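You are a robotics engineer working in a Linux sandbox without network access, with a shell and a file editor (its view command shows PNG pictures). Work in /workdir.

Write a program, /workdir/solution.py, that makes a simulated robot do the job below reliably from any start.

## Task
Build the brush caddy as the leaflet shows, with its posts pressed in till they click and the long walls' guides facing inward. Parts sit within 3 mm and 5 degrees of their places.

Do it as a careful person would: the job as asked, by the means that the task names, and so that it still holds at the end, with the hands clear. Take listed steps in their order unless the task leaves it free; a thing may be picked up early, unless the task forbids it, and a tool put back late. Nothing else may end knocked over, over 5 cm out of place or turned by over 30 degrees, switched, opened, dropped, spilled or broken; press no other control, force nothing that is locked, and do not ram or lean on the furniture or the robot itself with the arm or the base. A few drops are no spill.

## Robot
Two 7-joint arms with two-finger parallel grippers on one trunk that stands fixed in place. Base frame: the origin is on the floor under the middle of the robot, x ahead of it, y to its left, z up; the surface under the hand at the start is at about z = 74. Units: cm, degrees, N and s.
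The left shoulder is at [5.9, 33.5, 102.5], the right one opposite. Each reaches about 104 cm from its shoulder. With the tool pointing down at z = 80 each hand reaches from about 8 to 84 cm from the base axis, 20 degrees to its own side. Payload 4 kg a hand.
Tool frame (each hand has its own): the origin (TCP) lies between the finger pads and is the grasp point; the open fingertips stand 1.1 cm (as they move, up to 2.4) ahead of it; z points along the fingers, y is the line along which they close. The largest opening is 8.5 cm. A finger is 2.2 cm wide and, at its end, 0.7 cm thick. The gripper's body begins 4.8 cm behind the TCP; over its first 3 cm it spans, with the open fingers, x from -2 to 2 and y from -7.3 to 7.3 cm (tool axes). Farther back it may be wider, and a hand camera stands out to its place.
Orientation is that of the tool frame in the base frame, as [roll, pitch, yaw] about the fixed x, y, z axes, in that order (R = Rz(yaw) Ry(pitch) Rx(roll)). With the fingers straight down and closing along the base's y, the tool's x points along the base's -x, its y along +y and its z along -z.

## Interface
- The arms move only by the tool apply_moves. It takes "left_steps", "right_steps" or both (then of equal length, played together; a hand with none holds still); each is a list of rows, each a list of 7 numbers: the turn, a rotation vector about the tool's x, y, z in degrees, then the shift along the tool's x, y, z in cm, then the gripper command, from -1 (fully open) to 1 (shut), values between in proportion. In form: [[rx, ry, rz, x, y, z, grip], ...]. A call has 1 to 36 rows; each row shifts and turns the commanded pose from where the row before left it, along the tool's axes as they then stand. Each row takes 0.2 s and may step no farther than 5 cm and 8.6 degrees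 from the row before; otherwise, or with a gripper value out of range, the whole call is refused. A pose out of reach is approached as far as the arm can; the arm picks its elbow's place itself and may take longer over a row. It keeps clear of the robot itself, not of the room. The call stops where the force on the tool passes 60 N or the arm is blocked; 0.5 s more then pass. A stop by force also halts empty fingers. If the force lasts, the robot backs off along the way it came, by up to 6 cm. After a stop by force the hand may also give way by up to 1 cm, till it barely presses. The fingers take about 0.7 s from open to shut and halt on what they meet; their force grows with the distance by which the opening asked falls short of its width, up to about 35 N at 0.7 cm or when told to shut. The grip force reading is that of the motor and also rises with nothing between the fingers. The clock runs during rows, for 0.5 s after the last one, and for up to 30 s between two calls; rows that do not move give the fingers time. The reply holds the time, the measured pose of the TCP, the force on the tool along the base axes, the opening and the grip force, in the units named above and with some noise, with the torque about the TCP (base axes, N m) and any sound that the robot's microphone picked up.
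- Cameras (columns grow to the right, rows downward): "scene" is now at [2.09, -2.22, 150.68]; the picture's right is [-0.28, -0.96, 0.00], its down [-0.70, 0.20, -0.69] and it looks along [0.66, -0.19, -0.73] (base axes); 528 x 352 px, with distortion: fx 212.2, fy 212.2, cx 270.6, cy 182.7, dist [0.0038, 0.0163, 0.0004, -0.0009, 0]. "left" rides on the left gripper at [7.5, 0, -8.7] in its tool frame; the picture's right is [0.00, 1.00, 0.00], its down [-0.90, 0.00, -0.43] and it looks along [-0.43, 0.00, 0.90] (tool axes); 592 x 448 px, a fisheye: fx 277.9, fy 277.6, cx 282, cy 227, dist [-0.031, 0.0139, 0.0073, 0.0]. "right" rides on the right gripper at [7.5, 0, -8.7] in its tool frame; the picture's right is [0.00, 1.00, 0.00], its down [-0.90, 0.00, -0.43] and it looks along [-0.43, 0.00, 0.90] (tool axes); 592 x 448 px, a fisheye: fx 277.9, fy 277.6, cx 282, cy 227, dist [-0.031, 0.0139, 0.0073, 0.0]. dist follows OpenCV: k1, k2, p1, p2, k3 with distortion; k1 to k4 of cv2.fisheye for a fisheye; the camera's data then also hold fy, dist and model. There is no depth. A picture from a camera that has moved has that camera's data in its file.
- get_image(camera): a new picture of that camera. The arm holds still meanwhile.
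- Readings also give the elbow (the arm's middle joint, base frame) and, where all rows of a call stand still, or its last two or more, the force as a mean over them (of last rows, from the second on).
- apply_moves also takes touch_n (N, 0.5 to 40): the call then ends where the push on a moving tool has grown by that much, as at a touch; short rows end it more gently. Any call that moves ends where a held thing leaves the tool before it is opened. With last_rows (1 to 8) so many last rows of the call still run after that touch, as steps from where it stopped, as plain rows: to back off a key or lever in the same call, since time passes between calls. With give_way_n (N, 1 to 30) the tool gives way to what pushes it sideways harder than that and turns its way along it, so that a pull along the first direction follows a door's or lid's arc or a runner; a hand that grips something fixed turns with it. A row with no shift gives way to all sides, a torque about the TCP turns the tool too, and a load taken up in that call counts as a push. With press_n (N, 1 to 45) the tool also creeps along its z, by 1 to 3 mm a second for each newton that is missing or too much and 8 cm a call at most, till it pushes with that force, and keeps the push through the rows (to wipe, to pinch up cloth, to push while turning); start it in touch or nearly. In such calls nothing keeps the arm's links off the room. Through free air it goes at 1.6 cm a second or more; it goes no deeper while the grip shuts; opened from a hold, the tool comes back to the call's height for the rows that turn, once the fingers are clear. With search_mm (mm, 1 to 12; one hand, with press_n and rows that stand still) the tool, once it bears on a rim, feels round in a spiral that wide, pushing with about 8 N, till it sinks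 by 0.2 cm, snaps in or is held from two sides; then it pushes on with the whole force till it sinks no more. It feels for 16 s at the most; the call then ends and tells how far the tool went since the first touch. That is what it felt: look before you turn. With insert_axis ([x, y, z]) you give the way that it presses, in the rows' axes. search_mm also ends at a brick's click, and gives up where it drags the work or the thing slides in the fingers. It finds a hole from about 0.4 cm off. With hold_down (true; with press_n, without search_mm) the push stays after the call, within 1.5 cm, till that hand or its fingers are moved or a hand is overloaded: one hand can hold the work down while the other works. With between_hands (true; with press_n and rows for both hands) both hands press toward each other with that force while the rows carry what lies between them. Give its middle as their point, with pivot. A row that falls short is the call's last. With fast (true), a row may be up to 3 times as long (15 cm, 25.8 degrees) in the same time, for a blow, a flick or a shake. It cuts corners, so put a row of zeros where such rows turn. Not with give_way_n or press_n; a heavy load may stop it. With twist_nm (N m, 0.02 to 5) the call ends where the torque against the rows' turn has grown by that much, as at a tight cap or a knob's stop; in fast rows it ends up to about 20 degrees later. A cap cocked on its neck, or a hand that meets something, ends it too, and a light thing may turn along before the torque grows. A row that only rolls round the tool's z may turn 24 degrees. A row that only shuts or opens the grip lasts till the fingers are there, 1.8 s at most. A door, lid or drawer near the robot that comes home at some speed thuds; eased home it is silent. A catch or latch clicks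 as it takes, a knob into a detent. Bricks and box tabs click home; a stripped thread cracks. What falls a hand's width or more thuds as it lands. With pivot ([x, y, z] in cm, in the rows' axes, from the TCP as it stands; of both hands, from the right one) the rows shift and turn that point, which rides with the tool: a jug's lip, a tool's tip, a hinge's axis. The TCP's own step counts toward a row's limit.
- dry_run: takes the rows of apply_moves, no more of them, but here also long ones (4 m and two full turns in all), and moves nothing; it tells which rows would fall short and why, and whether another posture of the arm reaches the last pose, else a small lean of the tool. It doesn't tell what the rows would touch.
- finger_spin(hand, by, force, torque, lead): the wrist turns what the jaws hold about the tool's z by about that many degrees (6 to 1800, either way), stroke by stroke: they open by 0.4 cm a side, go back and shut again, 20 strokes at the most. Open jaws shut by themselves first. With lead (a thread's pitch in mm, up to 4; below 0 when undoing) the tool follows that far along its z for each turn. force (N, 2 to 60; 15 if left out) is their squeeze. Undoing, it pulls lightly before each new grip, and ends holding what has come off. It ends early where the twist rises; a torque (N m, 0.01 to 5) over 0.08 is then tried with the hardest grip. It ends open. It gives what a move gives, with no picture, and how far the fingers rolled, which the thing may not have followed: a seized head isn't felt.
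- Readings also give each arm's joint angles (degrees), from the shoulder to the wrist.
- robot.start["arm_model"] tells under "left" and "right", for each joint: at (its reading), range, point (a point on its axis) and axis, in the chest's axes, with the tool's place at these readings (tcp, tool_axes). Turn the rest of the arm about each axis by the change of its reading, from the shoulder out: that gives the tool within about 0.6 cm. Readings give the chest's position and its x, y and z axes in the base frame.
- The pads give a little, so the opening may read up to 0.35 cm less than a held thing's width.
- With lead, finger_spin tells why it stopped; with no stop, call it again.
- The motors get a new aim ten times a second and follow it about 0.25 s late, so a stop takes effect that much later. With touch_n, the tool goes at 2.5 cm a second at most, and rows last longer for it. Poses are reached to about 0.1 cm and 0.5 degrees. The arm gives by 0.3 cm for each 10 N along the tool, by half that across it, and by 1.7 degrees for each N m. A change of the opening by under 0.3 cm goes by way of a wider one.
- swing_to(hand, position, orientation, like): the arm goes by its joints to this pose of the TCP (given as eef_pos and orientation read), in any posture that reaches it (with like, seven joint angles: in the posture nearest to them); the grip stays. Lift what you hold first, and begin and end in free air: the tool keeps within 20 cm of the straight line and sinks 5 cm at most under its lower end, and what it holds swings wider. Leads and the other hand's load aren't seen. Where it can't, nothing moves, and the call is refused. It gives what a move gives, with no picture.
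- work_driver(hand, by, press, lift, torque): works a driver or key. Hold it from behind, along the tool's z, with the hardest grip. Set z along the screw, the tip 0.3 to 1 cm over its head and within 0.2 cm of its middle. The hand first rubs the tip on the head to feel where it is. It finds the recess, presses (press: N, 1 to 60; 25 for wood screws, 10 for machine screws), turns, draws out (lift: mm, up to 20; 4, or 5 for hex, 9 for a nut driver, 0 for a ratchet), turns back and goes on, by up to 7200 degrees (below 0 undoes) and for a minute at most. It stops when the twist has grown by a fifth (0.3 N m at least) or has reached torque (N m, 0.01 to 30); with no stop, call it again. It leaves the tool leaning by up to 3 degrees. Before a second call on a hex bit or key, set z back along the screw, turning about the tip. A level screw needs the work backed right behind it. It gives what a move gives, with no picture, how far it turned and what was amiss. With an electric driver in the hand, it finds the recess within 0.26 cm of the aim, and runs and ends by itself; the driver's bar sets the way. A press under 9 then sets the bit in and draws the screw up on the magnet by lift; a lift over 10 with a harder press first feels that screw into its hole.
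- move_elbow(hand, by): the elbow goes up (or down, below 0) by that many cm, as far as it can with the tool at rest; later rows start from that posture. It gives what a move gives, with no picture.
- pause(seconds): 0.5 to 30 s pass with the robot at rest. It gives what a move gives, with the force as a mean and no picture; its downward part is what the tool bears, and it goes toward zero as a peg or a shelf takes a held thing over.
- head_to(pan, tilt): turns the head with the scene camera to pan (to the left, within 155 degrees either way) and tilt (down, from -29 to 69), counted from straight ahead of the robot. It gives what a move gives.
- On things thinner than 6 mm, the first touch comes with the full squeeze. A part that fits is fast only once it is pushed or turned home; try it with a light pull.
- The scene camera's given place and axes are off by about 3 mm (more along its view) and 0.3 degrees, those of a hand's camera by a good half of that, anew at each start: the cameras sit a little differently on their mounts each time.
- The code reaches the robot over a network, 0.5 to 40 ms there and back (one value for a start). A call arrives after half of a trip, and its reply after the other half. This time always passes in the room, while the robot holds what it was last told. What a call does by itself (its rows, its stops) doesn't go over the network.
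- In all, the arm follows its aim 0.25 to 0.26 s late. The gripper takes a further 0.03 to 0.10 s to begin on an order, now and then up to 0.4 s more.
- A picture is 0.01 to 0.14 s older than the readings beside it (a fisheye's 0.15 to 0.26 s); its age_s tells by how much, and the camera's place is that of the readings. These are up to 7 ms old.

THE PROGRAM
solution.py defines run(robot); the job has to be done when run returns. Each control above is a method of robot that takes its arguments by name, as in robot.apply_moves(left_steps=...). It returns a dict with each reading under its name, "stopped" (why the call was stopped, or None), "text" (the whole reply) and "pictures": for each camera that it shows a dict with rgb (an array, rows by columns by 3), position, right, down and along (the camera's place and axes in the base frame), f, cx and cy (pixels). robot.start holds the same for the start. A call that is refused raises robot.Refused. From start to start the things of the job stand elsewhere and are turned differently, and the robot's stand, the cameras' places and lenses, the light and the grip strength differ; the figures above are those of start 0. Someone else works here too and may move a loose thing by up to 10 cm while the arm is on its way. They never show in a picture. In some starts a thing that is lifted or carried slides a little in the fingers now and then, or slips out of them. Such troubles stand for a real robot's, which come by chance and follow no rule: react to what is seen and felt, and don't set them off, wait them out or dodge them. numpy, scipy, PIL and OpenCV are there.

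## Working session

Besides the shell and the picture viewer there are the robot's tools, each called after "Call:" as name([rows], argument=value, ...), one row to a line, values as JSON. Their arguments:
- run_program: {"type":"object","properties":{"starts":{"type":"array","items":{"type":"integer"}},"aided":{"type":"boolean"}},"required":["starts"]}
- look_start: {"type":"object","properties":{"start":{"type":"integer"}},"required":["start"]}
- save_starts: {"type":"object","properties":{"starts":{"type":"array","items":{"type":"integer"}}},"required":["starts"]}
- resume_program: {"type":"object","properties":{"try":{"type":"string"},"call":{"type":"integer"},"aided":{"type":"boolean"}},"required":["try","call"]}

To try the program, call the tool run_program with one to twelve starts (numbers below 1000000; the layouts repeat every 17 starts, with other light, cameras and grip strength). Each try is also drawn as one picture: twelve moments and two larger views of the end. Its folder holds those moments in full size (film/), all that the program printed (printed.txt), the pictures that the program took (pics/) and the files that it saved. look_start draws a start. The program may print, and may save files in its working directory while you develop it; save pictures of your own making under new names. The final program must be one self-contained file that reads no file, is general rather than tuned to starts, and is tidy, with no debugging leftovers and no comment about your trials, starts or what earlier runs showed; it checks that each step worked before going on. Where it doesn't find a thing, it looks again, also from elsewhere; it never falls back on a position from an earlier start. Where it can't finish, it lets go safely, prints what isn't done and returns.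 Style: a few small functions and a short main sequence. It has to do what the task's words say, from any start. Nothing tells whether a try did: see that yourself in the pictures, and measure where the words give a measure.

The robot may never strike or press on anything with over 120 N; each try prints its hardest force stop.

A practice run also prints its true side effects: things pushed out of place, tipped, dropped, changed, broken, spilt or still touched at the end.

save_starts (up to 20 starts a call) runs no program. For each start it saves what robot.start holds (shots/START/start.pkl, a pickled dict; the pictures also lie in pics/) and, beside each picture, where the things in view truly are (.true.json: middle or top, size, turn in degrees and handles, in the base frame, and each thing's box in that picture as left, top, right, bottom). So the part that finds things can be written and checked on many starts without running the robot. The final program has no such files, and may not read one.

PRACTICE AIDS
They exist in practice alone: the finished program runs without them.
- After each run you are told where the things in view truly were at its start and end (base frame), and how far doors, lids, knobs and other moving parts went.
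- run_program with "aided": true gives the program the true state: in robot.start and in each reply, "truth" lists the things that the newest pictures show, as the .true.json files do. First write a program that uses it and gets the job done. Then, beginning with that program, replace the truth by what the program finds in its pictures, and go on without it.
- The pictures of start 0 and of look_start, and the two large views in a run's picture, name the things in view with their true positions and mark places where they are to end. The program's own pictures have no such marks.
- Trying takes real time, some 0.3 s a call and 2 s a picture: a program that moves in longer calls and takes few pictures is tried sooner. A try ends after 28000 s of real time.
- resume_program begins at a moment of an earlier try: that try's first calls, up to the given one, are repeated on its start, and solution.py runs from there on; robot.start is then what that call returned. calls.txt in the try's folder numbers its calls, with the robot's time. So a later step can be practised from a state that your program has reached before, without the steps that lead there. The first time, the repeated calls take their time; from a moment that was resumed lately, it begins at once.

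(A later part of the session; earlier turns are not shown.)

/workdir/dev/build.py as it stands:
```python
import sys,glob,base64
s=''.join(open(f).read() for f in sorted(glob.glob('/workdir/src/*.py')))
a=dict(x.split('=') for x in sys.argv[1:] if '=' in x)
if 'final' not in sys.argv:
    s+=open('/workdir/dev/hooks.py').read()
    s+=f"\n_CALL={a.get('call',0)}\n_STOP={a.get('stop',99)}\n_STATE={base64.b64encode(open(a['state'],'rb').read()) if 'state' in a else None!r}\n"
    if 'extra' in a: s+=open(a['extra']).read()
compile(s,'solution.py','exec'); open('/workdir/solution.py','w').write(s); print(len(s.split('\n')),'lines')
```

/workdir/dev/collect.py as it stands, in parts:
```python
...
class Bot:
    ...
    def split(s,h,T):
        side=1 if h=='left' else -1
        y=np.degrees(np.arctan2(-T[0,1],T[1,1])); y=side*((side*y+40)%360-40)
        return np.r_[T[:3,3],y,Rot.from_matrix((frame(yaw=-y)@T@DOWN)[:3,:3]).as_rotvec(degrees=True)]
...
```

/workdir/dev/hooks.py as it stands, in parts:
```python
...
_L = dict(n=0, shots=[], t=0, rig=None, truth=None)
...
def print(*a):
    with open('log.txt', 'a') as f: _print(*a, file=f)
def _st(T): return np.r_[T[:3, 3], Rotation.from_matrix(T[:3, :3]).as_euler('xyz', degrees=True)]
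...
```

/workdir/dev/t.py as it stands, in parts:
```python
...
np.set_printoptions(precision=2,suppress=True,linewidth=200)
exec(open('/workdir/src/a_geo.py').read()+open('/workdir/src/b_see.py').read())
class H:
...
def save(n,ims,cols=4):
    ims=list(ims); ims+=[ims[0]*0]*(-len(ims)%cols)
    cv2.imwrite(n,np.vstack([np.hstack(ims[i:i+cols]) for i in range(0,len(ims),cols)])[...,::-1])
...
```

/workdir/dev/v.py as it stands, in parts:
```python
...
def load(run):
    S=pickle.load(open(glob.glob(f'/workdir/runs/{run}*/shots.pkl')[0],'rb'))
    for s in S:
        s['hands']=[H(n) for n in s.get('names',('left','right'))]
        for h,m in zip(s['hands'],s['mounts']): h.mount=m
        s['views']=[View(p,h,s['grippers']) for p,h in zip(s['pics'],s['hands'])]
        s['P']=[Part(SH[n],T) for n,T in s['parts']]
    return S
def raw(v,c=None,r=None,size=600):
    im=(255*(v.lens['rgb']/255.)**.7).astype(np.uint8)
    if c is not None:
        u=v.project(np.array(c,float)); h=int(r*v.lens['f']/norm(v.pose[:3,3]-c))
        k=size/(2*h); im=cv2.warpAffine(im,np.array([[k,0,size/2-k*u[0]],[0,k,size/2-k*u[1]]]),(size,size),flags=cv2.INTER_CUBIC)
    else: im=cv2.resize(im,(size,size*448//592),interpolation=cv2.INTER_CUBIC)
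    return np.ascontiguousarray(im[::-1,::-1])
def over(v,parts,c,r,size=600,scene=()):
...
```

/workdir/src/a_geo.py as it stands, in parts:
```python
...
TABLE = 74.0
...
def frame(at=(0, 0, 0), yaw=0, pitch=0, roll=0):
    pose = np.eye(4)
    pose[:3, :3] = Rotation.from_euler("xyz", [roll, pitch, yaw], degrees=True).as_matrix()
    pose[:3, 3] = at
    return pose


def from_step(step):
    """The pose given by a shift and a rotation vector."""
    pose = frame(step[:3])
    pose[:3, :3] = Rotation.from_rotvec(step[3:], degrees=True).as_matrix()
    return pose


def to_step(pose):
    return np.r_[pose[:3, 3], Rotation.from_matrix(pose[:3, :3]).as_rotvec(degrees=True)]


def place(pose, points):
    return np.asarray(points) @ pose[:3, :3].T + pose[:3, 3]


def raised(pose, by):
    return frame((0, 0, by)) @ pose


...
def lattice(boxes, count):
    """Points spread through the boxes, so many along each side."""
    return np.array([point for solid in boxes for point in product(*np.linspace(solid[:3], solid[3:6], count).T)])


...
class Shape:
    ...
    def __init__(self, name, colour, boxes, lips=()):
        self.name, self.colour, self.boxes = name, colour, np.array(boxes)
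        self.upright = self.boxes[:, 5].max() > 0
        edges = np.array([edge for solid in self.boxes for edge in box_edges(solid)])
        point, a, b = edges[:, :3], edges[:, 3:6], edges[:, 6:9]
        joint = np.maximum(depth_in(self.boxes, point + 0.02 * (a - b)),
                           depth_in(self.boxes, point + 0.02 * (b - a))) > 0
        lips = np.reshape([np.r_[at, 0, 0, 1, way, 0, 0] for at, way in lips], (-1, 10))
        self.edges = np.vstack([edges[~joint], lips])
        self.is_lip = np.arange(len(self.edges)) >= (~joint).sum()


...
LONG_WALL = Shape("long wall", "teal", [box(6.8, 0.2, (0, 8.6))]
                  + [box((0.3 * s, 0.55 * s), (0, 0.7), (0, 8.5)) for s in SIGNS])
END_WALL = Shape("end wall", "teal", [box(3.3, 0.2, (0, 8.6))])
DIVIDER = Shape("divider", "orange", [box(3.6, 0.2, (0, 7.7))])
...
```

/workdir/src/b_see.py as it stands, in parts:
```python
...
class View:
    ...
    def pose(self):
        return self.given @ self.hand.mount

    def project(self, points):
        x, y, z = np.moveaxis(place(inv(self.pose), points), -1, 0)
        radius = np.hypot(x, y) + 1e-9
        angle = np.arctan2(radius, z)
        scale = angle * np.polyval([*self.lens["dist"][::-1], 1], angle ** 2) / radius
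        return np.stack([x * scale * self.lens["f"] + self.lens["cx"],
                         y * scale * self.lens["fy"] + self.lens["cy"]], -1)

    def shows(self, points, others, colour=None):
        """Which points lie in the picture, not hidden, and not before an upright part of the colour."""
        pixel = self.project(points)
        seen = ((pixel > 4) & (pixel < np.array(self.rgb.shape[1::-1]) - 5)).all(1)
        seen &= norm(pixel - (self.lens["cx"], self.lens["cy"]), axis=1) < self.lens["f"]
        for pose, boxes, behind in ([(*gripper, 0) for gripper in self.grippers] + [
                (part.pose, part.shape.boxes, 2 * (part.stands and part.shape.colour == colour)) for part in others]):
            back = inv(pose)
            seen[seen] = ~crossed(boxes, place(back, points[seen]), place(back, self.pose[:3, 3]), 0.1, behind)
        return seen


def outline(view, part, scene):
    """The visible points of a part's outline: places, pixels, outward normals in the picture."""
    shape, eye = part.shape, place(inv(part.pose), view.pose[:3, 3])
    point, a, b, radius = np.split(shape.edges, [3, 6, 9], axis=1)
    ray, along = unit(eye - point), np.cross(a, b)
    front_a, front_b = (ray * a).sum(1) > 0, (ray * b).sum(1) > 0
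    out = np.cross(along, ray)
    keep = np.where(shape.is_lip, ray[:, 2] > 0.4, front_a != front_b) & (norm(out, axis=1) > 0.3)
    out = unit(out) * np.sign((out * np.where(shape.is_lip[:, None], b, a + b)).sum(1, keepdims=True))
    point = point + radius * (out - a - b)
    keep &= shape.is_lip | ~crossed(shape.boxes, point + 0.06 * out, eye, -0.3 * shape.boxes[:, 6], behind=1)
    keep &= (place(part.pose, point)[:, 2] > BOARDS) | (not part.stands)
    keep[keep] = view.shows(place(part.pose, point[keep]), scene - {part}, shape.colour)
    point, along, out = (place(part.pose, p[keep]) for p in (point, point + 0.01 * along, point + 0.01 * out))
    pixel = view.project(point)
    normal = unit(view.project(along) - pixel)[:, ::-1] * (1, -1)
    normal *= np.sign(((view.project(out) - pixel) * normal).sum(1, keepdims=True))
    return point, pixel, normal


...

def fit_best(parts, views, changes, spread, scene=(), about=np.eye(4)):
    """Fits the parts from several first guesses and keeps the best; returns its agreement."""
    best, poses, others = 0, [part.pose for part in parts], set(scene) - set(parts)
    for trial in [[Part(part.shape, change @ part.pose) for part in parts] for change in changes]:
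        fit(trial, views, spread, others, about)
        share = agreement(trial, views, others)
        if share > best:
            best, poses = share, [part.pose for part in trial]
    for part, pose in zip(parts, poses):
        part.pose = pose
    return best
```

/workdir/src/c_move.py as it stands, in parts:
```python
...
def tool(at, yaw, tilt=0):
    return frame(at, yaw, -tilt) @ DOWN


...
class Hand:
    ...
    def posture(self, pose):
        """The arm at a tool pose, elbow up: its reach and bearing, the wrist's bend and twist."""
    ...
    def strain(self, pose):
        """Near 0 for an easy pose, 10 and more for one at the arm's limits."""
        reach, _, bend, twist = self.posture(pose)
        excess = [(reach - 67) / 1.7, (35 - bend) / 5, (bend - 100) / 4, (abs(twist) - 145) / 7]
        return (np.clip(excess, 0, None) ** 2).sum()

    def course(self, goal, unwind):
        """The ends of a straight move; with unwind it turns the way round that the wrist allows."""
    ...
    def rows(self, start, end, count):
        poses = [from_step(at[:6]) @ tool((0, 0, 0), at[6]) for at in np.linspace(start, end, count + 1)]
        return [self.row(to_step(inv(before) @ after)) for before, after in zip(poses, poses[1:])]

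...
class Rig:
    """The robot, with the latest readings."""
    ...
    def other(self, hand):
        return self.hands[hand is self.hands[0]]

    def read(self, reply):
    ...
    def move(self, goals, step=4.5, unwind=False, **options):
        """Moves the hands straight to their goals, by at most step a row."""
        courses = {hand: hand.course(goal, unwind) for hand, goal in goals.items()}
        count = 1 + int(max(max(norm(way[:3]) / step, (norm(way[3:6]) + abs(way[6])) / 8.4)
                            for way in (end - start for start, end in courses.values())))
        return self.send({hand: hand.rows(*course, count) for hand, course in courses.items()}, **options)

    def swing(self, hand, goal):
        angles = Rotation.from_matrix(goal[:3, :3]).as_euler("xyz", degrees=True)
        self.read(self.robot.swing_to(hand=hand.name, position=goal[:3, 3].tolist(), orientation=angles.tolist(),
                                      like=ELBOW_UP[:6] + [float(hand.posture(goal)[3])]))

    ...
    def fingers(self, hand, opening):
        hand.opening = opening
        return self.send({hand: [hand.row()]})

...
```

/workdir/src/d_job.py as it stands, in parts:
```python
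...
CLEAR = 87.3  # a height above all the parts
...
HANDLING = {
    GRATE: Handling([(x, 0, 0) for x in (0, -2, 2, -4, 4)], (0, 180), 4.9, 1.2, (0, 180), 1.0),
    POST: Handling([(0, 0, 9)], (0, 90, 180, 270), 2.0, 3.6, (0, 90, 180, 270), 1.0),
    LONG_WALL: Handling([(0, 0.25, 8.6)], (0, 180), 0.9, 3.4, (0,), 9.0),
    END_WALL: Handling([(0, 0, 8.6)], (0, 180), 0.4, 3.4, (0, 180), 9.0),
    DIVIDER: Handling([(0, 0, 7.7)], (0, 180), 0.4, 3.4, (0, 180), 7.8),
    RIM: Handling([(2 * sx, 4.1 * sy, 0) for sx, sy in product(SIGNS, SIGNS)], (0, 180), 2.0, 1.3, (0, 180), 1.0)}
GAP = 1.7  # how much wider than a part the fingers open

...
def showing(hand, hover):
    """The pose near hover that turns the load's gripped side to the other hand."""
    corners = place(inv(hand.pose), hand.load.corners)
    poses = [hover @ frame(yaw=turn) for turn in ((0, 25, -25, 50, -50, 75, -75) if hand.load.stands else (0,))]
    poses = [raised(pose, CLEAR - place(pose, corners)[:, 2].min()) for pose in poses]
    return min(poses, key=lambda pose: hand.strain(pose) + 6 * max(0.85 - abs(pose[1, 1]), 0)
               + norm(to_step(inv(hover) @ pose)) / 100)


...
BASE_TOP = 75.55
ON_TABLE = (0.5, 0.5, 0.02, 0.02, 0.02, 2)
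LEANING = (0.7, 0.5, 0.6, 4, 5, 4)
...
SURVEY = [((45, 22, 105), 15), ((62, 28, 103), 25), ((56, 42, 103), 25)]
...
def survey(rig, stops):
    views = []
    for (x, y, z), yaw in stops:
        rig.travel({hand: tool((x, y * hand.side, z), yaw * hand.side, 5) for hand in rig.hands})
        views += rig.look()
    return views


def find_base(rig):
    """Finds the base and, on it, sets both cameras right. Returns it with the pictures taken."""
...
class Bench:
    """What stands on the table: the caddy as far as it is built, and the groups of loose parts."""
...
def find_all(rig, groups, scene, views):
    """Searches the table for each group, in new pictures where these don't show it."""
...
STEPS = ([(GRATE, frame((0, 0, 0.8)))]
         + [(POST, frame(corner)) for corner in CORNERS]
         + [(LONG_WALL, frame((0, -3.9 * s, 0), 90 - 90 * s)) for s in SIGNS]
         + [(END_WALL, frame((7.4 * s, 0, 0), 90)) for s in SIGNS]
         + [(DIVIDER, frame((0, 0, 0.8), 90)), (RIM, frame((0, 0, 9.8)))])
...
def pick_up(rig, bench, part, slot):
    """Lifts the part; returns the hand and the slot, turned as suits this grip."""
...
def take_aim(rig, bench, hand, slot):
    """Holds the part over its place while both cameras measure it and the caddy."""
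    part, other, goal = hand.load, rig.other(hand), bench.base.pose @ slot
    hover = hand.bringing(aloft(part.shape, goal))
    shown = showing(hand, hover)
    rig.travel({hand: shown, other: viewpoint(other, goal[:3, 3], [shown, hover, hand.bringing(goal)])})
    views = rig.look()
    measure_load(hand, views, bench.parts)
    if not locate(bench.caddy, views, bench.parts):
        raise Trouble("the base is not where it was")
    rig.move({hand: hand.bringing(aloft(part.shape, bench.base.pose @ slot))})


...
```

```bash
cd /workdir && cat > /tmp/x.py <<'E'
def run(robot):
    rig=Rig(robot); s=robot.start
    print({k:v for k,v in s.items() if k.startswith(('left_j','right_j','left_el','right_el','right_or','right_eef','left_eef','left_or'))})
    h=rig.hands[1]; print(np.array(h.posture(h.pose)))
    goal=tool((59.6,10.3,96.2),0)
    for turn in (10,-10,25,-25):
        g=h.pose@frame(yaw=turn); rows=h.rows(*h.course(g,False),4)
        print(turn,np.array(h.posture(g)),robot.dry_run(right_steps=rows)['text'][:500])
E
python3 dev/build.py extra=/tmp/x.py; sed -n 80,92p runs/015_start12/calls.txt | cut -c1-200; python3 -c "
import pickle;s=pickle.load(open('/workdir/shots/12/start.pkl','rb'))
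for j in s['arm_model']['right']['joints']: print(j)
print({k:v for k,v in s['arm_model']['right'].items() if k!='joints'})"
```

```text
953 lines
80 169.4 s apply_moves
81 170.4 s pause
82 170.5 s get_image
83 170.5 s get_image
84 174.8 s apply_moves
85 175.8 s apply_moves
86 178.1 s apply_moves
87 185.9 s apply_moves
88 192.0 s apply_moves
89 194.1 s apply_moves
90 195.1 s apply_moves
91 197.3 s apply_moves
92 198.3 s pauseTraceback (most recent call last):
  File "<string>", line 3, in <module>
    for j in s['arm_model']['right']['joints']: print(j)
             ~~~~~~~~~~~~~~~~~~~~~~~^^^^^^^^^^
KeyError: 'joints'
```

Call:
resume_program(try="015_start12", call=84)

```text
start 12: the program ran to its end; ended at 171 s after 4 calls; force stops 0; side effects: pc post1 is still touched; picture: runs/016_start12/film.png
truly, at the start (base frame, cm): caddy base middle [54.0, 4.3, 74.8], turned -105.0 degrees; drain grate middle [64.3, -42.9, 75.7], turned -71.0 degrees; long wall panel middle [61.1, 32.9, 78.9], turned -91.0 degrees; end wall panel middle [50.0, 39.0, 78.9], turned -91.0 degrees; long wall panel middle [55.6, 33.0, 78.9], turned -91.0 degrees; end wall panel middle [49.7, 27.4, 78.9], turned -91.0 degrees; dividing panel middle [43.4, 33.4, 78.4], turned -91.0 degrees; top rim middle [56.9, -23.2, 77.0], turned -97.0 degrees; corner post middle [66.2, -15.3, 80.2], turned -97.0 degrees; corner post middle [65.4, -21.3, 80.2], turned -97.0 degrees; corner post middle [64.6, -27.2, 80.2], turned -97.0 degrees; corner post middle [63.8, -33.2, 80.2], turned -97.0 degrees; panel rack middle [50.9, 33.2, 74.9], turned -91.0 degrees; post block middle [55.1, -23.0, 75.3], turned -97.0 degrees; yellow dishcloth middle [81.1, 16.5, 76.5];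 caddy leaflet middle [84.1, -19.3, 87.3], turned -92.0 degrees
truly, at the end (base frame, cm): caddy base middle [54.0, 4.3, 74.8], turned -105.0 degrees; drain grate middle [53.9, 4.3, 75.5], turned -105.0 degrees; long wall panel middle [61.1, 32.9, 78.9], turned -91.0 degrees; end wall panel middle [50.0, 39.0, 78.9], turned -91.0 degrees; long wall panel middle [55.6, 33.0, 78.9], turned -91.0 degrees; end wall panel middle [49.7, 27.4, 78.9], turned -91.0 degrees; dividing panel middle [43.4, 33.4, 78.4], turned -91.0 degrees; top rim middle [56.9, -23.2, 77.0], turned -97.0 degrees; corner post middle [58.0, 10.9, 76.6], turned -15.0 degrees; corner post middle [59.4, 10.8, 92.7], turned -122.0 degrees; corner post middle [64.6, -27.2, 80.2], turned -97.0 degrees; corner post middle [63.8, -33.2, 80.2], turned -97.0 degrees; panel rack middle [50.9, 33.2, 74.9], turned -91.0 degrees; yellow dishcloth middle [81.1, 16.5, 76.5]; post block middle [55.1, -23.0, 75.3], turned -97.0 degrees; caddy leaflet middle [84.1, -19.3, 87.3], turned -92.0 degrees
```

```bash
cd /workdir && cat runs/016_start12/log.txt | cut -c1-700; python3 -c "
import pickle;s=pickle.load(open('/workdir/shots/12/start.pkl','rb'))
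print(s['arm_model']['right'])"
```

```text
{'left_eef_pos': [54.48, 28.49, 101.1], 'left_orientation': [-179.9, 34.6, 105.1], 'left_joint angles': [3.4, 26.0, 28.6, 92.8, -48.0, 76.6, -64.6], 'left_elbow': [24.83, 32.53, 140.04], 'right_eef_pos': [59.55, 10.46, 97.03], 'right_orientation': [175.7, 11.0, -123.0], 'right_joint angles': [19.4, 74.2, -107.0, 40.0, 89.1, 101.6, 175.2], 'right_elbow': [44.22, -20.61, 114.36]}
[  69.17   35.79   79.43 -161.21]
10 [  69.17   35.79   79.43 -171.21] every row is in reach
-10 [  69.17   35.79   79.43 -151.21] every row is in reach
25 [ 69.17  35.79  79.43 173.79] every row is in reach
-25 [  69.17   35.79   79.43 -136.21] right hand would fall short: row 1, 2, 3, 4 (row 1: joint 7 at its end (1 is at the shoulder); short by 0.1 cm and 6.0 degrees; another posture of the arm reaches the last pose)
{'at': [8.03, 23.15, -32.82, 82.93, 12.6, 77.59, 138.57], 'range': [[-175.0, 175.0], [-126.0, 126.0], [-175.0, 175.0], [2.0, 145.0], [-175.0, 175.0], [-117.0, 117.0], [-175.0, 175.0]], 'point': [[6.0, -33.0, -12.84], [6.08, -33.53, 0.0], [14.36, -33.01, 19.34], [22.16, -31.37, 38.82], [37.03, -17.41, 34.48], [44.77, -10.55, 32.21], [44.76, -10.53, 15.46]], 'axis': [[0.0, 0.0, 1.0], [-0.1396, 0.9902, 0.0], [-0.3894, -0.0549, -0.9194], [-0.6108, 0.7626, 0.2131], [-0.7321, -0.6464, 0.2148], [-0.6619, 0.7496, 0.0], [0.0, 0.0, 1.0]], 'slides': [False, False, False, False, False, False, False], 'tcp': [44.76, -10.53, 1.26], 'tool_axes': [[-1.0, -0.0003, 0.0], [-0.0003, 1.0, 0.0], [0.0, 0.0, -1.0]]}
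```

```bash
cd /workdir && awk '/STEP 10/,0' runs/015_start1/log.txt | cut -c1-260 | sed -E 's/ +/ /g' | sed -n 2,14p; python3 - <<'E'
import re,glob
import numpy as np
# in-hand shifts: first measure of each part against expectation
exp={'drain grate':89.1,'post':88.3,'long wall':87.3,'end wall':87.3,'divider':87.3,'top rim':88.1}
for f in sorted(glob.glob('/workdir/runs/01[45]*/log.txt')):
    out=[]
    for t in open(f).read().split('STEP')[1:]:
        m=re.findall(r'best ([a-z ]+) 5 ([\d.]+) \[([^\]]*)\]',t)
        if m:
            v=np.array([[float(x) for x in q[2].split()] for q in m]); out.append(f"{m[0][0][0]}{v[0,2]-exp[m[0][0]]:+.1f}"+(f"({np.ptp(v[1:,2]):.1f})" if len(v)>2 else ''))
    print(f[14:25],*out)
E
```

```text
 grip right [ 2. -4.1 1.13 0. -0. 0. ] [ 47.65 0.34 39.84 -111.14] [ 50.33 21.58 55.22 140.72] 0.2
 #278 t462.6 apply [9, 9] l [39.08, 22.55, 111.45] F[0.6, 0.1, 0.5] w8.54 r [53.12, -33.12, 89.29] F[0.5, 0.1, 0.3] w3.61 
 look 34 (#280)
 best top rim 1 0.95 [ 48.69 -34.79 77.42 -0. -0. 84.74] [0.95] 0.1
 #281 t464.7 apply [2] r [52.97, -33.24, 81.86] F[1.1, -0.2, -0.5] w3.61 
 #282 t465.9 apply [3] {'touch_n': 6} r [52.88, -33.22, 80.7] F[-0.4, 0.6, 0.8] w3.61 
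 #283 t468.2 apply [9] {'touch_n': 6} r [52.89, -33.21, 79.51] F[0.7, -0.8, 0.2] w3.61 
 #284 t470.1 apply [7] {'touch_n': 6} r [52.96, -33.16, 78.59] F[-0.1, -0.5, -0.2] w3.61 
 #285 t471.3 apply [1] r [52.96, -33.16, 78.59] F[-0.1, 0.6, 0.8] w2.01 
 #286 t472.4 apply [3] r [52.94, -33.15, 81.06] F[-0.3, -0.5, -1.2] w2.01 
 #287 t473.5 apply [3] r [52.93, -33.1, 89.36] F[0.9, -0.8, -0.4] w1.93 
 #288 t474.7 apply [32, 32] l [39.25, 22.05, 111.06] F[0.7, -0.7, 0.0] w8.54 r [52.91, -32.59, 89.23] F[0.1, -0.2, -0.2] w0.0 stopped in row 3 (right hand): the held thing left the tool; the comma {'heard': 'thud'} ['heard: thud']
Looking again: the top rim slipped out.
014_start0/ d+0.2 p+0.3 p-0.1 p+0.1 p-0.2 l+0.7 l+0.1 e+0.1 e+0.3 d-0.5 t-0.2
014_start12 d+0.3(0.1)
014_start5/ d-0.8 p-0.3 p-0.3 p+0.1(0.1) p+0.0 l-0.1 l-0.3 e+0.0 e-0.1 d+0.2 t-0.0
015_start1/ d-0.5 p+0.0 p-0.2 p+0.1 p-0.0 l+0.2 l+0.4 e-0.3 e-0.0 d-1.3
015_start12 d-0.1 p-0.2 p+0.4(0.5)
015_start3/
015_start4/ d-0.1 p+0.1 p+0.2 p-0.2 p-0.3 l-0.1 l-0.1 e+0.4
015_start6/ d+0.1 p+0.1(0.3) p+0.5(0.1) p-0.6(0.1) p-0.1(0.6) l-0.6 l-0.2 e+0.0 e+0.3 d-0.1 t+0.4(0.1)
015_start7/ d-0.1 p-0.2(0.5) p-0.1 p+0.0 p-0.2 l+0.2 l+1.0 e-0.1 e+0.2 d-0.1 t+0.0
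```

```bash
cd /workdir && cp -r src /tmp/src_015 && python3 - <<'E'
s=open('src/d_job.py').read()
s=s.replace('''    corners = place(inv(hand.pose), hand.load.corners)
    poses = [hover @ frame(yaw=turn) for turn in ((0, 25, -25, 50, -50, 75, -75) if hand.load.stands else (0,))]
    poses = [raised(pose, CLEAR - place(pose, corners)[:, 2].min()) for pose in poses]
    return min(poses, key=lambda pose: hand.strain(pose) + 6 * max(0.85 - abs(pose[1, 1]), 0)
               + norm(to_step(inv(hover) @ pose)) / 100)
''','''    corners, twist = place(inv(hand.pose), hand.load.corners), hand.posture(hover)[3]
    poses = [hover @ frame(yaw=turn) for turn in (0, 25, -25, 50, -50, 75, -75)]
    poses = [raised(pose, CLEAR - place(pose, corners)[:, 2].min()) for pose in poses]
    return min(poses, key=lambda pose: hand.strain(pose) + 6 * max(0.85 - abs(pose[1, 1]), 0)
               + ((hand.posture(pose)[3] - twist) / 85) ** 2)
''')
s=s.replace("    shown = showing(hand, hover)\n","    shown = showing(hand, hover) if part.shape in PANELS else hover\n")
s=s.replace("GAP = 1.7","PANELS = (LONG_WALL, END_WALL, DIVIDER)\nGAP = 1.7")
s=s.replace("ON_TABLE = (0.5, 0.5, 0.02, 0.02, 0.02, 2)","ON_TABLE = (0.5, 0.5, 0.002, 0.002, 0.002, 2)")
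open('src/d_job.py','w').write(s)
E
cat > /tmp/x.py <<'E'
def _run(robot):
    rig = Rig(robot)
    for hand in rig.hands:
        (x, y, z), yaw = SURVEY[0]
        rig.swing(hand, tool((x, y * hand.side, z), yaw * hand.side, 5))
    base, views = find_base(rig)
    bench = Bench(base)
    find_all(rig, bench.groups, [base], views)
    _L['all'] = bench.parts
    rng=np.random.default_rng(int(base.pose[0,3]*10))
    for k in (1,5,7,9,0):
        shape,slot=STEPS[k]
        part = min((part for part in bench.loose if part.shape is shape), key=lambda part: norm(part.pose[:2, 3]))
        try:
            hand,_=pick_up(rig,bench,part,slot)
            rig.move({hand: frame((*rng.normal(0,1,2),0))@hand.pose})
            hand.load=None; rig.fingers(hand,HANDLING[shape].width+.8); rig.fingers(hand,8.5)
            print('DROP',shape.name,_st(part.pose))
            _L['all'] = bench.parts
            survey(rig,SURVEY)
        except Trouble as t: print(t)
E
python3 dev/build.py extra=/tmp/x.py
```

```text
967 lines
```

Call:
run_program(starts=[1,7,10], aided=true)

```text
start 1: the program ran to its end; ended at 217 s after 125 calls; force stops 0; side effects: none; picture: runs/017_start1/film.png
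truly, at the start (base frame, cm): caddy base middle [48.4, -11.8, 74.8], turned -6.0 degrees; drain grate middle [48.6, -51.3, 75.7], turned 14.0 degrees; long wall panel middle [59.2, 22.0, 78.9], turned -90.0 degrees; end wall panel middle [48.0, 27.8, 78.9], turned -90.0 degrees; long wall panel middle [53.7, 22.0, 78.9], turned -90.0 degrees; end wall panel middle [48.0, 16.2, 78.9], turned -90.0 degrees; dividing panel middle [41.5, 22.0, 78.4], turned -90.0 degrees; top rim middle [48.8, -34.7, 77.0], turned -95.0 degrees; corner post middle [57.8, -26.5, 80.2], turned -95.0 degrees; corner post middle [57.2, -32.5, 80.2], turned -95.0 degrees; corner post middle [56.7, -38.5, 80.2], turned -95.0 degrees; corner post middle [56.1, -44.5, 80.2], turned -95.0 degrees; post block middle [47.0, -34.6, 75.3], turned -95.0 degrees; panel rack middle [49.0, 22.0, 74.9], turned -90.0 degrees; caddy leaflet middle [79.3, -27.8, 87.3], turned -95.0 degrees
truly, at the end (base frame, cm): caddy base middle [48.4, -11.8, 74.8], turned -6.0 degrees; drain grate middle [47.3, -52.5, 74.9], turned 12.0 degrees; long wall panel middle [59.2, 22.0, 78.9], turned -90.0 degrees; end wall panel middle [48.0, 27.8, 78.9], turned -90.0 degrees; long wall panel middle [54.4, 19.7, 80.1], turned -90.0 degrees; end wall panel middle [46.9, 14.9, 80.1], turned -90.0 degrees; dividing panel middle [41.3, 22.1, 79.0], turned -90.0 degrees; top rim middle [48.8, -34.7, 77.0], turned -95.0 degrees; corner post middle [58.9, -29.6, 77.7], turned -105.0 degrees; corner post middle [56.5, -37.7, 78.0], turned -97.0 degrees; corner post middle [56.2, -44.1, 77.9], turned -95.0 degrees; corner post middle [56.7, -51.5, 75.9], turned 85.0 degrees; post block middle [47.0, -34.6, 75.3], turned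 -95.0 degrees; panel rack middle [49.0, 22.0, 74.9], turned -90.0 degrees; caddy leaflet middle [79.3, -27.8, 87.3], turned -95.0 degrees

start 7: the program ran to its end; ended at 220 s after 132 calls; force stops 0; side effects: none; picture: runs/017_start7/film.png
truly, at the start (base frame, cm): caddy base middle [50.4, -10.7, 74.8], turned -89.0 degrees; drain grate middle [52.7, -21.7, 76.5], turned 59.0 degrees; long wall panel middle [59.2, 17.0, 78.9], turned -90.0 degrees; end wall panel middle [48.0, 22.8, 78.9], turned -90.0 degrees; long wall panel middle [53.7, 17.0, 78.9], turned -90.0 degrees; end wall panel middle [48.0, 11.2, 78.9], turned -90.0 degrees; dividing panel middle [41.5, 17.0, 78.4], turned -90.0 degrees; top rim middle [50.7, -39.7, 77.0], turned -89.0 degrees; corner post middle [58.8, -30.5, 80.2], turned -89.0 degrees; corner post middle [58.9, -36.5, 80.2], turned -89.0 degrees; corner post middle [59.0, -42.5, 80.2], turned -89.0 degrees; corner post middle [59.1, -48.5, 80.2], turned -89.0 degrees; post block middle [49.0, -39.7, 75.3], turned -89.0 degrees; panel rack middle [49.0, 17.0, 74.9], turned -90.0 degrees; caddy leaflet middle [78.1, -40.2, 87.3], turned -92.0 degrees; yellow dishcloth middle [76.1, 1.4, 76.5]
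truly, at the end (base frame, cm): caddy base middle [50.4, -10.7, 74.8], turned -89.0 degrees; drain grate middle [51.6, -19.3, 75.7], turned 18.0 degrees; long wall panel middle [59.3, 17.0, 78.9], turned -90.0 degrees; end wall panel middle [48.1, 22.8, 78.9], turned -90.0 degrees; long wall panel middle [53.1, 16.0, 76.3], turned -87.0 degrees; end wall panel middle [52.1, 10.5, 76.5], turned -86.0 degrees; dividing panel middle [40.8, 17.7, 79.6], turned -90.0 degrees; top rim middle [50.7, -39.7, 77.0], turned -89.0 degrees; corner post middle [54.7, -25.5, 76.7], turned -145.0 degrees; corner post middle [58.9, -36.5, 80.2], turned -89.0 degrees; corner post middle [59.0, -42.5, 80.2], turned -89.0 degrees; corner post middle [59.1, -48.5, 80.2], turned -89.0 degrees; post block middle [49.0, -39.7, 75.3], turned -89.0 degrees; caddy leaflet middle [78.1, -40.2, 87.3], turned -92.0 degrees; panel rack middle [49.0, 17.0, 74.9], turned -90.0 degrees; yellow dishcloth middle [76.1, 1.4, 76.5]

start 10: the program ran to its end; ended at 228 s after 133 calls; force stops 0; side effects: none; picture: runs/017_start10/film.png
truly, at the start (base frame, cm): caddy base middle [50.1, -4.4, 74.8], turned 103.0 degrees; drain grate middle [69.9, -15.7, 74.9], turned 89.0 degrees; long wall panel middle [68.3, 23.9, 78.9], turned -86.0 degrees; end wall panel middle [56.6, 28.9, 78.9], turned -86.0 degrees; long wall panel middle [62.8, 23.5, 78.9], turned -86.0 degrees; end wall panel middle [57.5, 17.3, 78.9], turned -86.0 degrees; dividing panel middle [50.6, 22.6, 78.4], turned -86.0 degrees; top rim middle [63.5, -35.1, 77.0], turned -86.0 degrees; corner post middle [71.1, -25.6, 80.2], turned -86.0 degrees; corner post middle [71.5, -31.5, 80.2], turned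 -86.0 degrees; corner post middle [71.9, -37.5, 80.2], turned -86.0 degrees; corner post middle [72.4, -43.5, 80.2], turned -86.0 degrees; panel rack middle [58.0, 23.2, 74.9], turned -86.0 degrees; post block middle [61.7, -35.2, 75.3], turned -86.0 degrees
truly, at the end (base frame, cm): caddy base middle [50.1, -4.4, 74.8], turned 103.0 degrees; drain grate middle [68.6, -15.2, 74.9], turned 87.0 degrees; long wall panel middle [67.8, 23.9, 78.9], turned -86.0 degrees; end wall panel middle [56.2, 28.9, 78.9], turned -86.0 degrees; long wall panel middle [59.6, 24.1, 78.6], turned -87.0 degrees; end wall panel middle [56.9, 17.2, 79.1], turned -86.0 degrees; dividing panel middle [52.4, 21.2, 79.6], turned -87.0 degrees; top rim middle [63.5, -35.1, 77.0], turned -86.0 degrees; corner post middle [71.6, -26.4, 81.1], turned -86.0 degrees; corner post middle [71.5, -31.5, 80.2], turned -86.0 degrees; corner post middle [71.9, -37.5, 80.2], turned -86.0 degrees; corner post middle [72.4, -43.5, 80.2], turned -86.0 degrees; post block middle [61.7, -35.2, 75.3], turned -86.0 degrees; panel rack middle [57.8, 23.2, 74.9], turned -86.0 degrees; caddy leaflet middle [89.3, -34.3, 87.3], turned -92.0 degrees
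```

```bash
cd /workdir; cat > /tmp/a.py <<'E'
exec(open('/workdir/dev/v.py').read())
ims=[]
for r,cl,cr in (('017_start1',(50,21,77),(53,-40,77)),('017_start7',(50,16,77),(54,-27,77)),('017_start10',(59,23,77),(67,-27,77))):
    S=load(r); s=S[-3]; t=S[-2]
    ims+= [raw(s['views'][0],cl,15,400),raw(t['views'][0],cl,15,400),raw(s['views'][1],cr,17,400),raw(t['views'][1],cr,17,400)]
save('/tmp/o.png',ims,4)
E
python3 /tmp/a.py; ls /tmp/o.png; tail -3 dev/t.py
```

```text
/tmp/o.png
    ims=list(ims); ims+=[ims[0]*0]*(-len(ims)%cols)
    cv2.imwrite(n,np.vstack([np.hstack(ims[i:i+cols]) for i in range(0,len(ims),cols)])[...,::-1])
def st(T): return np.r_[T[:3,3],Rotation.from_matrix(T[:3,:3]).as_euler('xyz',degrees=True)]
```

View /tmp/o.png

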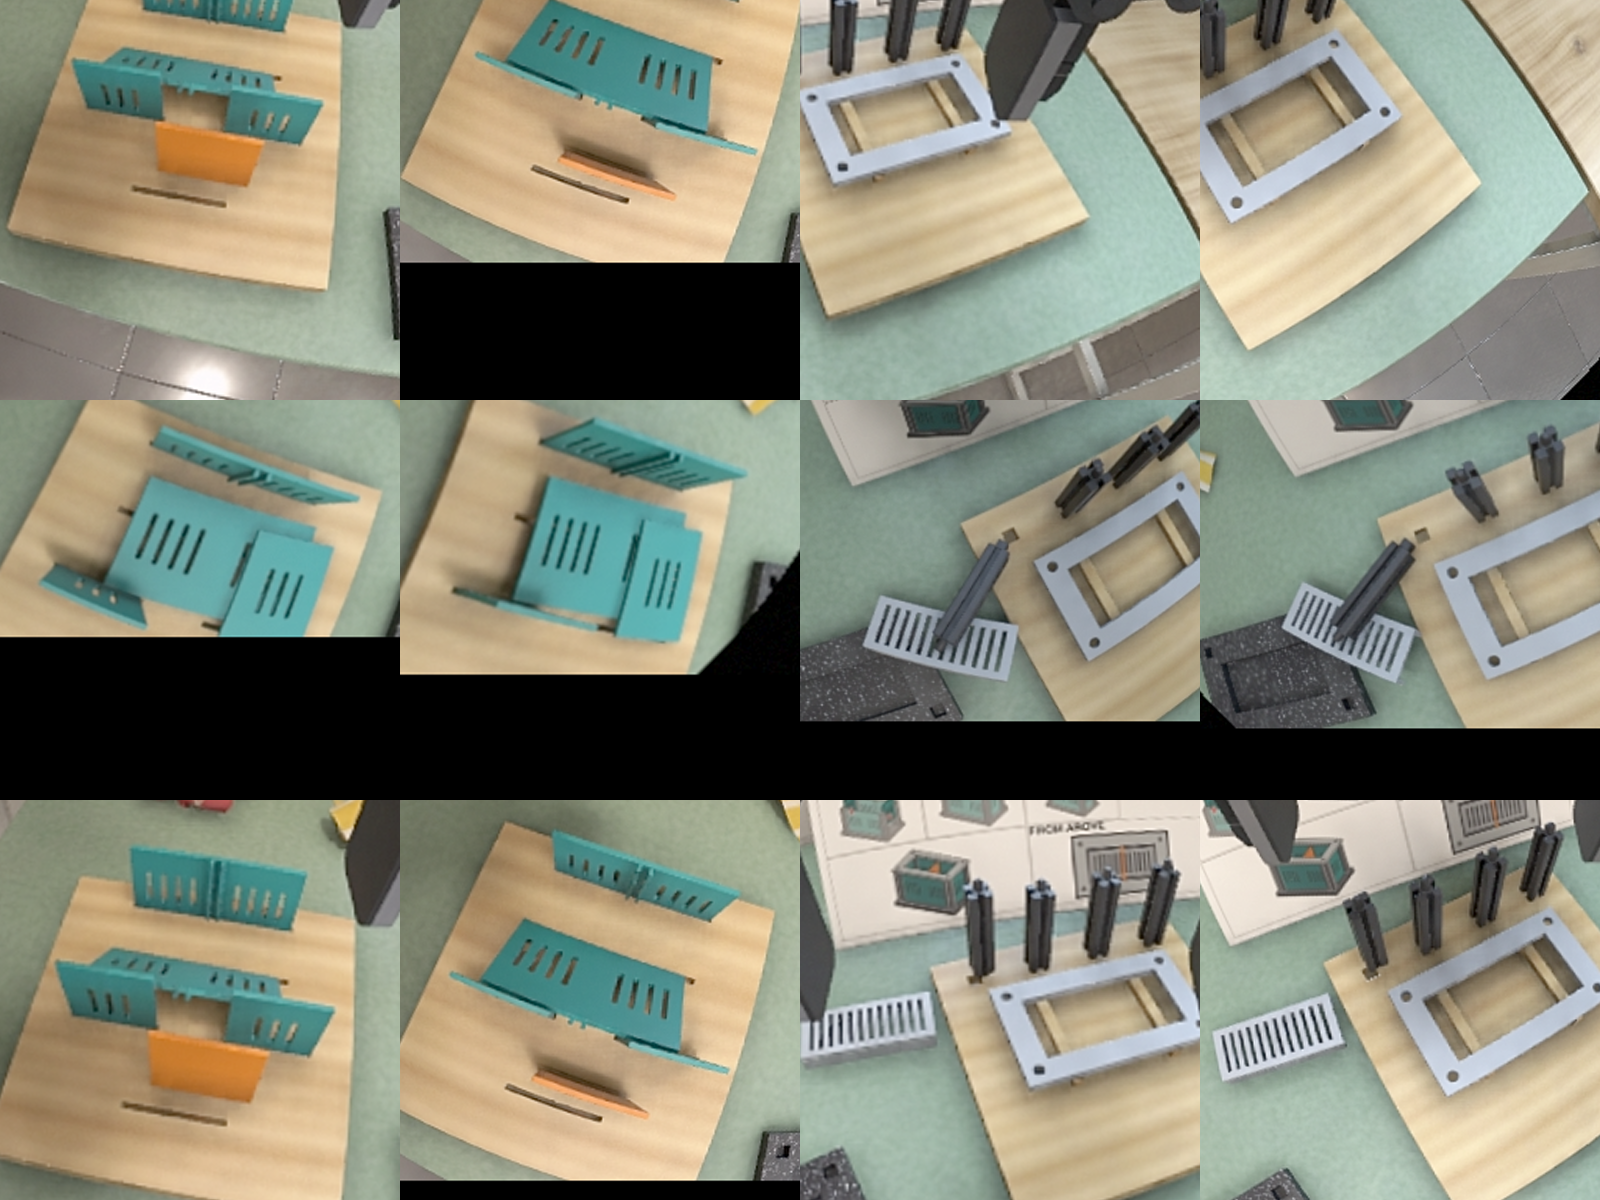

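```bash
cd /workdir && sed -i "s#glob.glob(f'/workdir/runs/{run}\*/shots.pkl')\[0\]#sorted(glob.glob(f'/workdir/runs/{run}*/shots.pkl'),key=len)[0]#" dev/v.py && python3 - <<'E'
s=open('src/b_see.py').read()
s=s.replace('''    def shows(self, points, others, colour=None):
        """Which points lie in the picture, not hidden, and not before an upright part of the colour."""''','''    def shows(self, points, others, alike=()):
        """Which points lie in the picture, neither behind one of the others nor before one of the alike."""''')
s=s.replace('''        for pose, boxes, behind in ([(*gripper, 0) for gripper in self.grippers] + [
                (part.pose, part.shape.boxes, 2 * (part.stands and part.shape.colour == colour)) for part in others]):
''','''        for pose, boxes, behind in ([(*gripper, 0) for gripper in self.grippers]
                                    + [(part.pose, part.shape.boxes, 2 * (part in alike)) for part in others]):
''')
s=s.replace('''    keep[keep] = view.shows(place(part.pose, point[keep]), scene - {part}, shape.colour)
''','''    alike = [other for other in scene if other.stands and other.shape.colour == shape.colour]
    keep[keep] = view.shows(place(part.pose, point[keep]), scene - {part}, alike)
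''')
s=s.replace('''def fit_best(''','''CELL, CELLS = 0.4, (110, 110, 34)


def colour_volume(views, colour, corner, others):
    """The cells from this corner on: near 1 where all views show the colour, down to -1 where none does."""
    cells = corner + CELL * np.indices(CELLS).reshape(3, -1).T
    hits = np.array([map_coordinates(np.float32(view.masks[colour]), view.project(cells).T[::-1], order=1)
                     for view in views])
    likely, volume = hits.sum(0) > 1, np.full(len(cells), -1.0)
    alike = [part for part in others if part.shape.colour == colour]
    seen = np.array([view.shows(cells[likely], others, alike) for view in views])
    volume[likely] = ((3 * hits[:, likely] - 2) * seen).sum(0) / (seen.sum(0) + 1)
    return np.maximum(volume, -1).reshape(CELLS)


def pose_in(volume, corner, shape, seed):
    """The pose at which the shape lies best within the volume, from rounds of random trials."""
    random, count = np.random.default_rng(seed), 2500
    points = 0.93 * (lattice(shape.boxes, 4) - shape.centre)
    points = points[random.permutation(len(points))[:80]] / CELL
    at = random.choice(np.argwhere(volume >= volume.max() / 2 - 0.5), count)
    turn = Rotation.from_quat(random.normal(size=(count, 4)))
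    for spread in (1.2, 1, 0.8, 0.6, 0.4, 0.3, 0.2, 0.1, 0):
        cells = at[:, :, None] + turn.as_matrix() @ points.T
        score = map_coordinates(volume, cells.transpose(1, 0, 2), order=1, cval=-1).mean(1)
        best = np.resize(np.argsort(-score)[:30], count)
        at = at[best] + spread / CELL * random.normal(size=(count, 3))
        turn = Rotation.from_rotvec(0.22 * spread * random.normal(size=(count, 3))) * turn[best]
    return from_step(np.r_[corner + CELL * at[0], turn[0].as_rotvec(degrees=True)]) @ frame(-shape.centre)


def fit_best(''')
open('src/b_see.py','w').write(s)
s=open('src/a_geo.py').read()
s=s.replace('''        self.upright = self.boxes[:, 5].max() > 0
''','''        self.centre = (self.boxes[:, :3].min(0) + self.boxes[:, 3:6].max(0)) / 2
        self.upright = self.centre[2] > 0
''')
open('src/a_geo.py','w').write(s)
E
cat > /tmp/f.py <<'E'
exec(open('/workdir/dev/v.py').read())
TN={'post':'corner post','long wall':'long wall panel','end wall':'end wall panel','divider':'dividing panel','drain grate':'drain grate','top rim':'top rim'}
FLIPS=[frame(),frame(roll=180),frame(pitch=180),frame(yaw=180)]
def search_fallen(part,views,scene,log=None):
    shape,others=part.shape,set(scene)-{part}
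    corner=np.r_[part.pose[:2,3]-CELL*CELLS[0]/2,TABLE]
    volume=colour_volume(views,shape.colour,corner,others)
    centre=frame(shape.centre); back=inv(part.pose)
    poses=[pose_in(volume,corner,shape,seed) for seed in range(4)]
    if log is not None: log+=poses
    a=fit_best([part],views,[p@back for p in poses],(.5,.5,.5,5,5,5),others,centre)
    return fit_best([part],views,[part.pose@centre@f@inv(centre)@inv(part.pose) for f in FLIPS],(.3,.3,.3,3,3,3),others,centre)
if __name__=='__main__':
  ims=[]
  for r in ('017_start1','017_start7','017_start10'):
    S=load(r); print(r,len(S)); known={}
    for d in range(5):
        ss=S[4+4*d+1:4+4*d+4]; views=[v for s in ss for v in s['views']]
        if len(ss)<3: continue
        P=ss[0]['P']
        for i,T in known.items(): P[i].pose=T
        i=len(P)-1; part=P[i]; name=part.shape.name
        known={k-1 if 0 else k:v for k,v in known.items()}
        # dropped parts are at the end of the list, in order
        for j,T in enumerate(hist if d else []): P[len(P)-1-d+j].pose=T
        if d==0: hist=[]
        t=time.time(); log=[]; a=search_fallen(part,views,P,log); hist.append(part.pose)
        c=place(part.pose,part.shape.centre); tr=[x for s in ss for x in (s['truth'] or []) if x['name']==TN[name]]
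        x=min(tr,key=lambda x:norm(np.subtract(x['centre'],c)))
        print(name,round(a,2),c,'err',c-x['centre'],'tilt',round(np.degrees(np.arccos(part.pose[2,2]))),x['tilt'],'cem',np.array([norm(place(p,part.shape.centre)-x['centre']) for p in log]),round(time.time()-t,1))
        v=max(views,key=lambda v:len(outline(v,part,set(P))[0])/norm(v.pose[:3,3]-c))
        ims.append(over(v,[part],c,9,300,set(P)))
  save('/tmp/o.png',ims,5)
E
python3 /tmp/f.py; grep -E "DROP|not|slip" runs/017_start1/log.txt
```

```text
017_start1 21
post 0.75 [ 58.86 -29.7   77.39] err [-0.04 -0.1  -0.31] tilt 81 76 cem [3.64 1.32 2.95 2.81] 11.2
long wall 0.91 [54.4  19.67 80.04] err [ 0.   -0.03 -0.06] tilt 0 0 cem [0.26 0.15 0.17 0.35] 9.7
end wall 0.26 [46.24 14.96 91.36] err [-0.66  0.06 11.26] tilt 176 0 cem [14.87 14.79 14.54 14.76] 6.8
divider 0.66 [41.36 21.49 78.45] err [ 0.06 -0.61 -0.55] tilt 3 11 cem [1.06 0.97 0.99 0.98] 4.9
017_start7 21
post 0.77 [ 55.28 -25.16  77.48] err [ 0.08  0.04 -0.12] tilt 79 79 cem [0.2  0.29 0.29 0.31] 10.4
long wall 0.93 [53.16 16.16 76.24] err [0.06 0.06 0.04] tilt 91 90 cem [2.59 1.7  1.66 1.37] 8.8
end wall 0.36 [50.77  9.2  80.04] err [-1.33 -1.3   3.54] tilt 152 90 cem [3.56 3.48 3.45 3.94] 8.0
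divider 0.72 [40.92 17.57 78.53] err [ 0.12 -0.13 -1.07] tilt 178 0 cem [1.72 1.64 1.65 1.76] 3.0
017_start10 21
post 0.44 [ 81.89 -41.98  77.2 ] err [ 9.49  1.52 -3.  ] tilt 43 0 cem [9.41 9.25 9.77 9.3 ] 5.4
long wall 0.93 [59.84 23.88 78.54] err [-0.06 -0.12 -0.06] tilt 46 46 cem [0.16 1.21 0.9  1.1 ] 6.6
long wall 0.5 [59.7  22.35 78.65] err [ 0.1  -1.75  0.05] tilt 46 47 cem [2.41 3.63 2.53 2.29] 5.7
divider 0.91 [52.33 21.22 79.62] err [-0.07  0.02  0.02] tilt 0 0 cem [0.17 0.19 0.23 0.22] 3.0
DROP post [ 59.82 -25.44  88.07  -0.2   -0.1   -4.9 ]
DROP long wall [54.71 19.39 87.22  0.2  -0.1  90.04]
DROP end wall [46.87 14.9  87.3  -0.1  -0.1  89.78]
DROP divider [ 41.14  21.74  87.34  -0.     0.1  -89.9 ]
the drain grate is not where it was
```

```bash
cd /workdir && cat > /tmp/g.py <<'E'
__name__='x'; exec(open('/tmp/f.py').read())
S=load('017_start1'); ss=S[13:16]; views=[v for s in ss for v in s['views']]; P=ss[0]['P']
P[-2].pose=frame((54.4,19.7,75.8),90); part=P[-1]
corner=np.r_[part.pose[:2,3]-22,74]; vol=colour_volume(views,'teal',corner,set(P)-{part})
T=frame((46.9,14.9,75.8),90); pts=place(T,0.93*(lattice(part.shape.boxes,4)-part.shape.centre)+part.shape.centre)
print(vol.max(),map_coordinates(vol,((pts-corner)/CELL).T,order=1).reshape(4,4,4).mean(1))
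ims=[cv2.resize(np.uint8(127+127*vol[::-1,::-1,k])[...,None].repeat(3,2),(300,300),interpolation=0) for k in (5,12,19,26,32)]
ims+=[raw(v,(48,17,79),12,300) for v in views[:5]]
save('/tmp/o.png',ims,5)
E
python3 /tmp/g.py
```

```text
0.75 [[-0.9   0.17  0.14  0.12]
 [-0.39  0.57  0.54  0.35]
 [-0.43  0.31  0.46  0.34]
 [-0.96 -0.7  -0.39 -0.56]]
```

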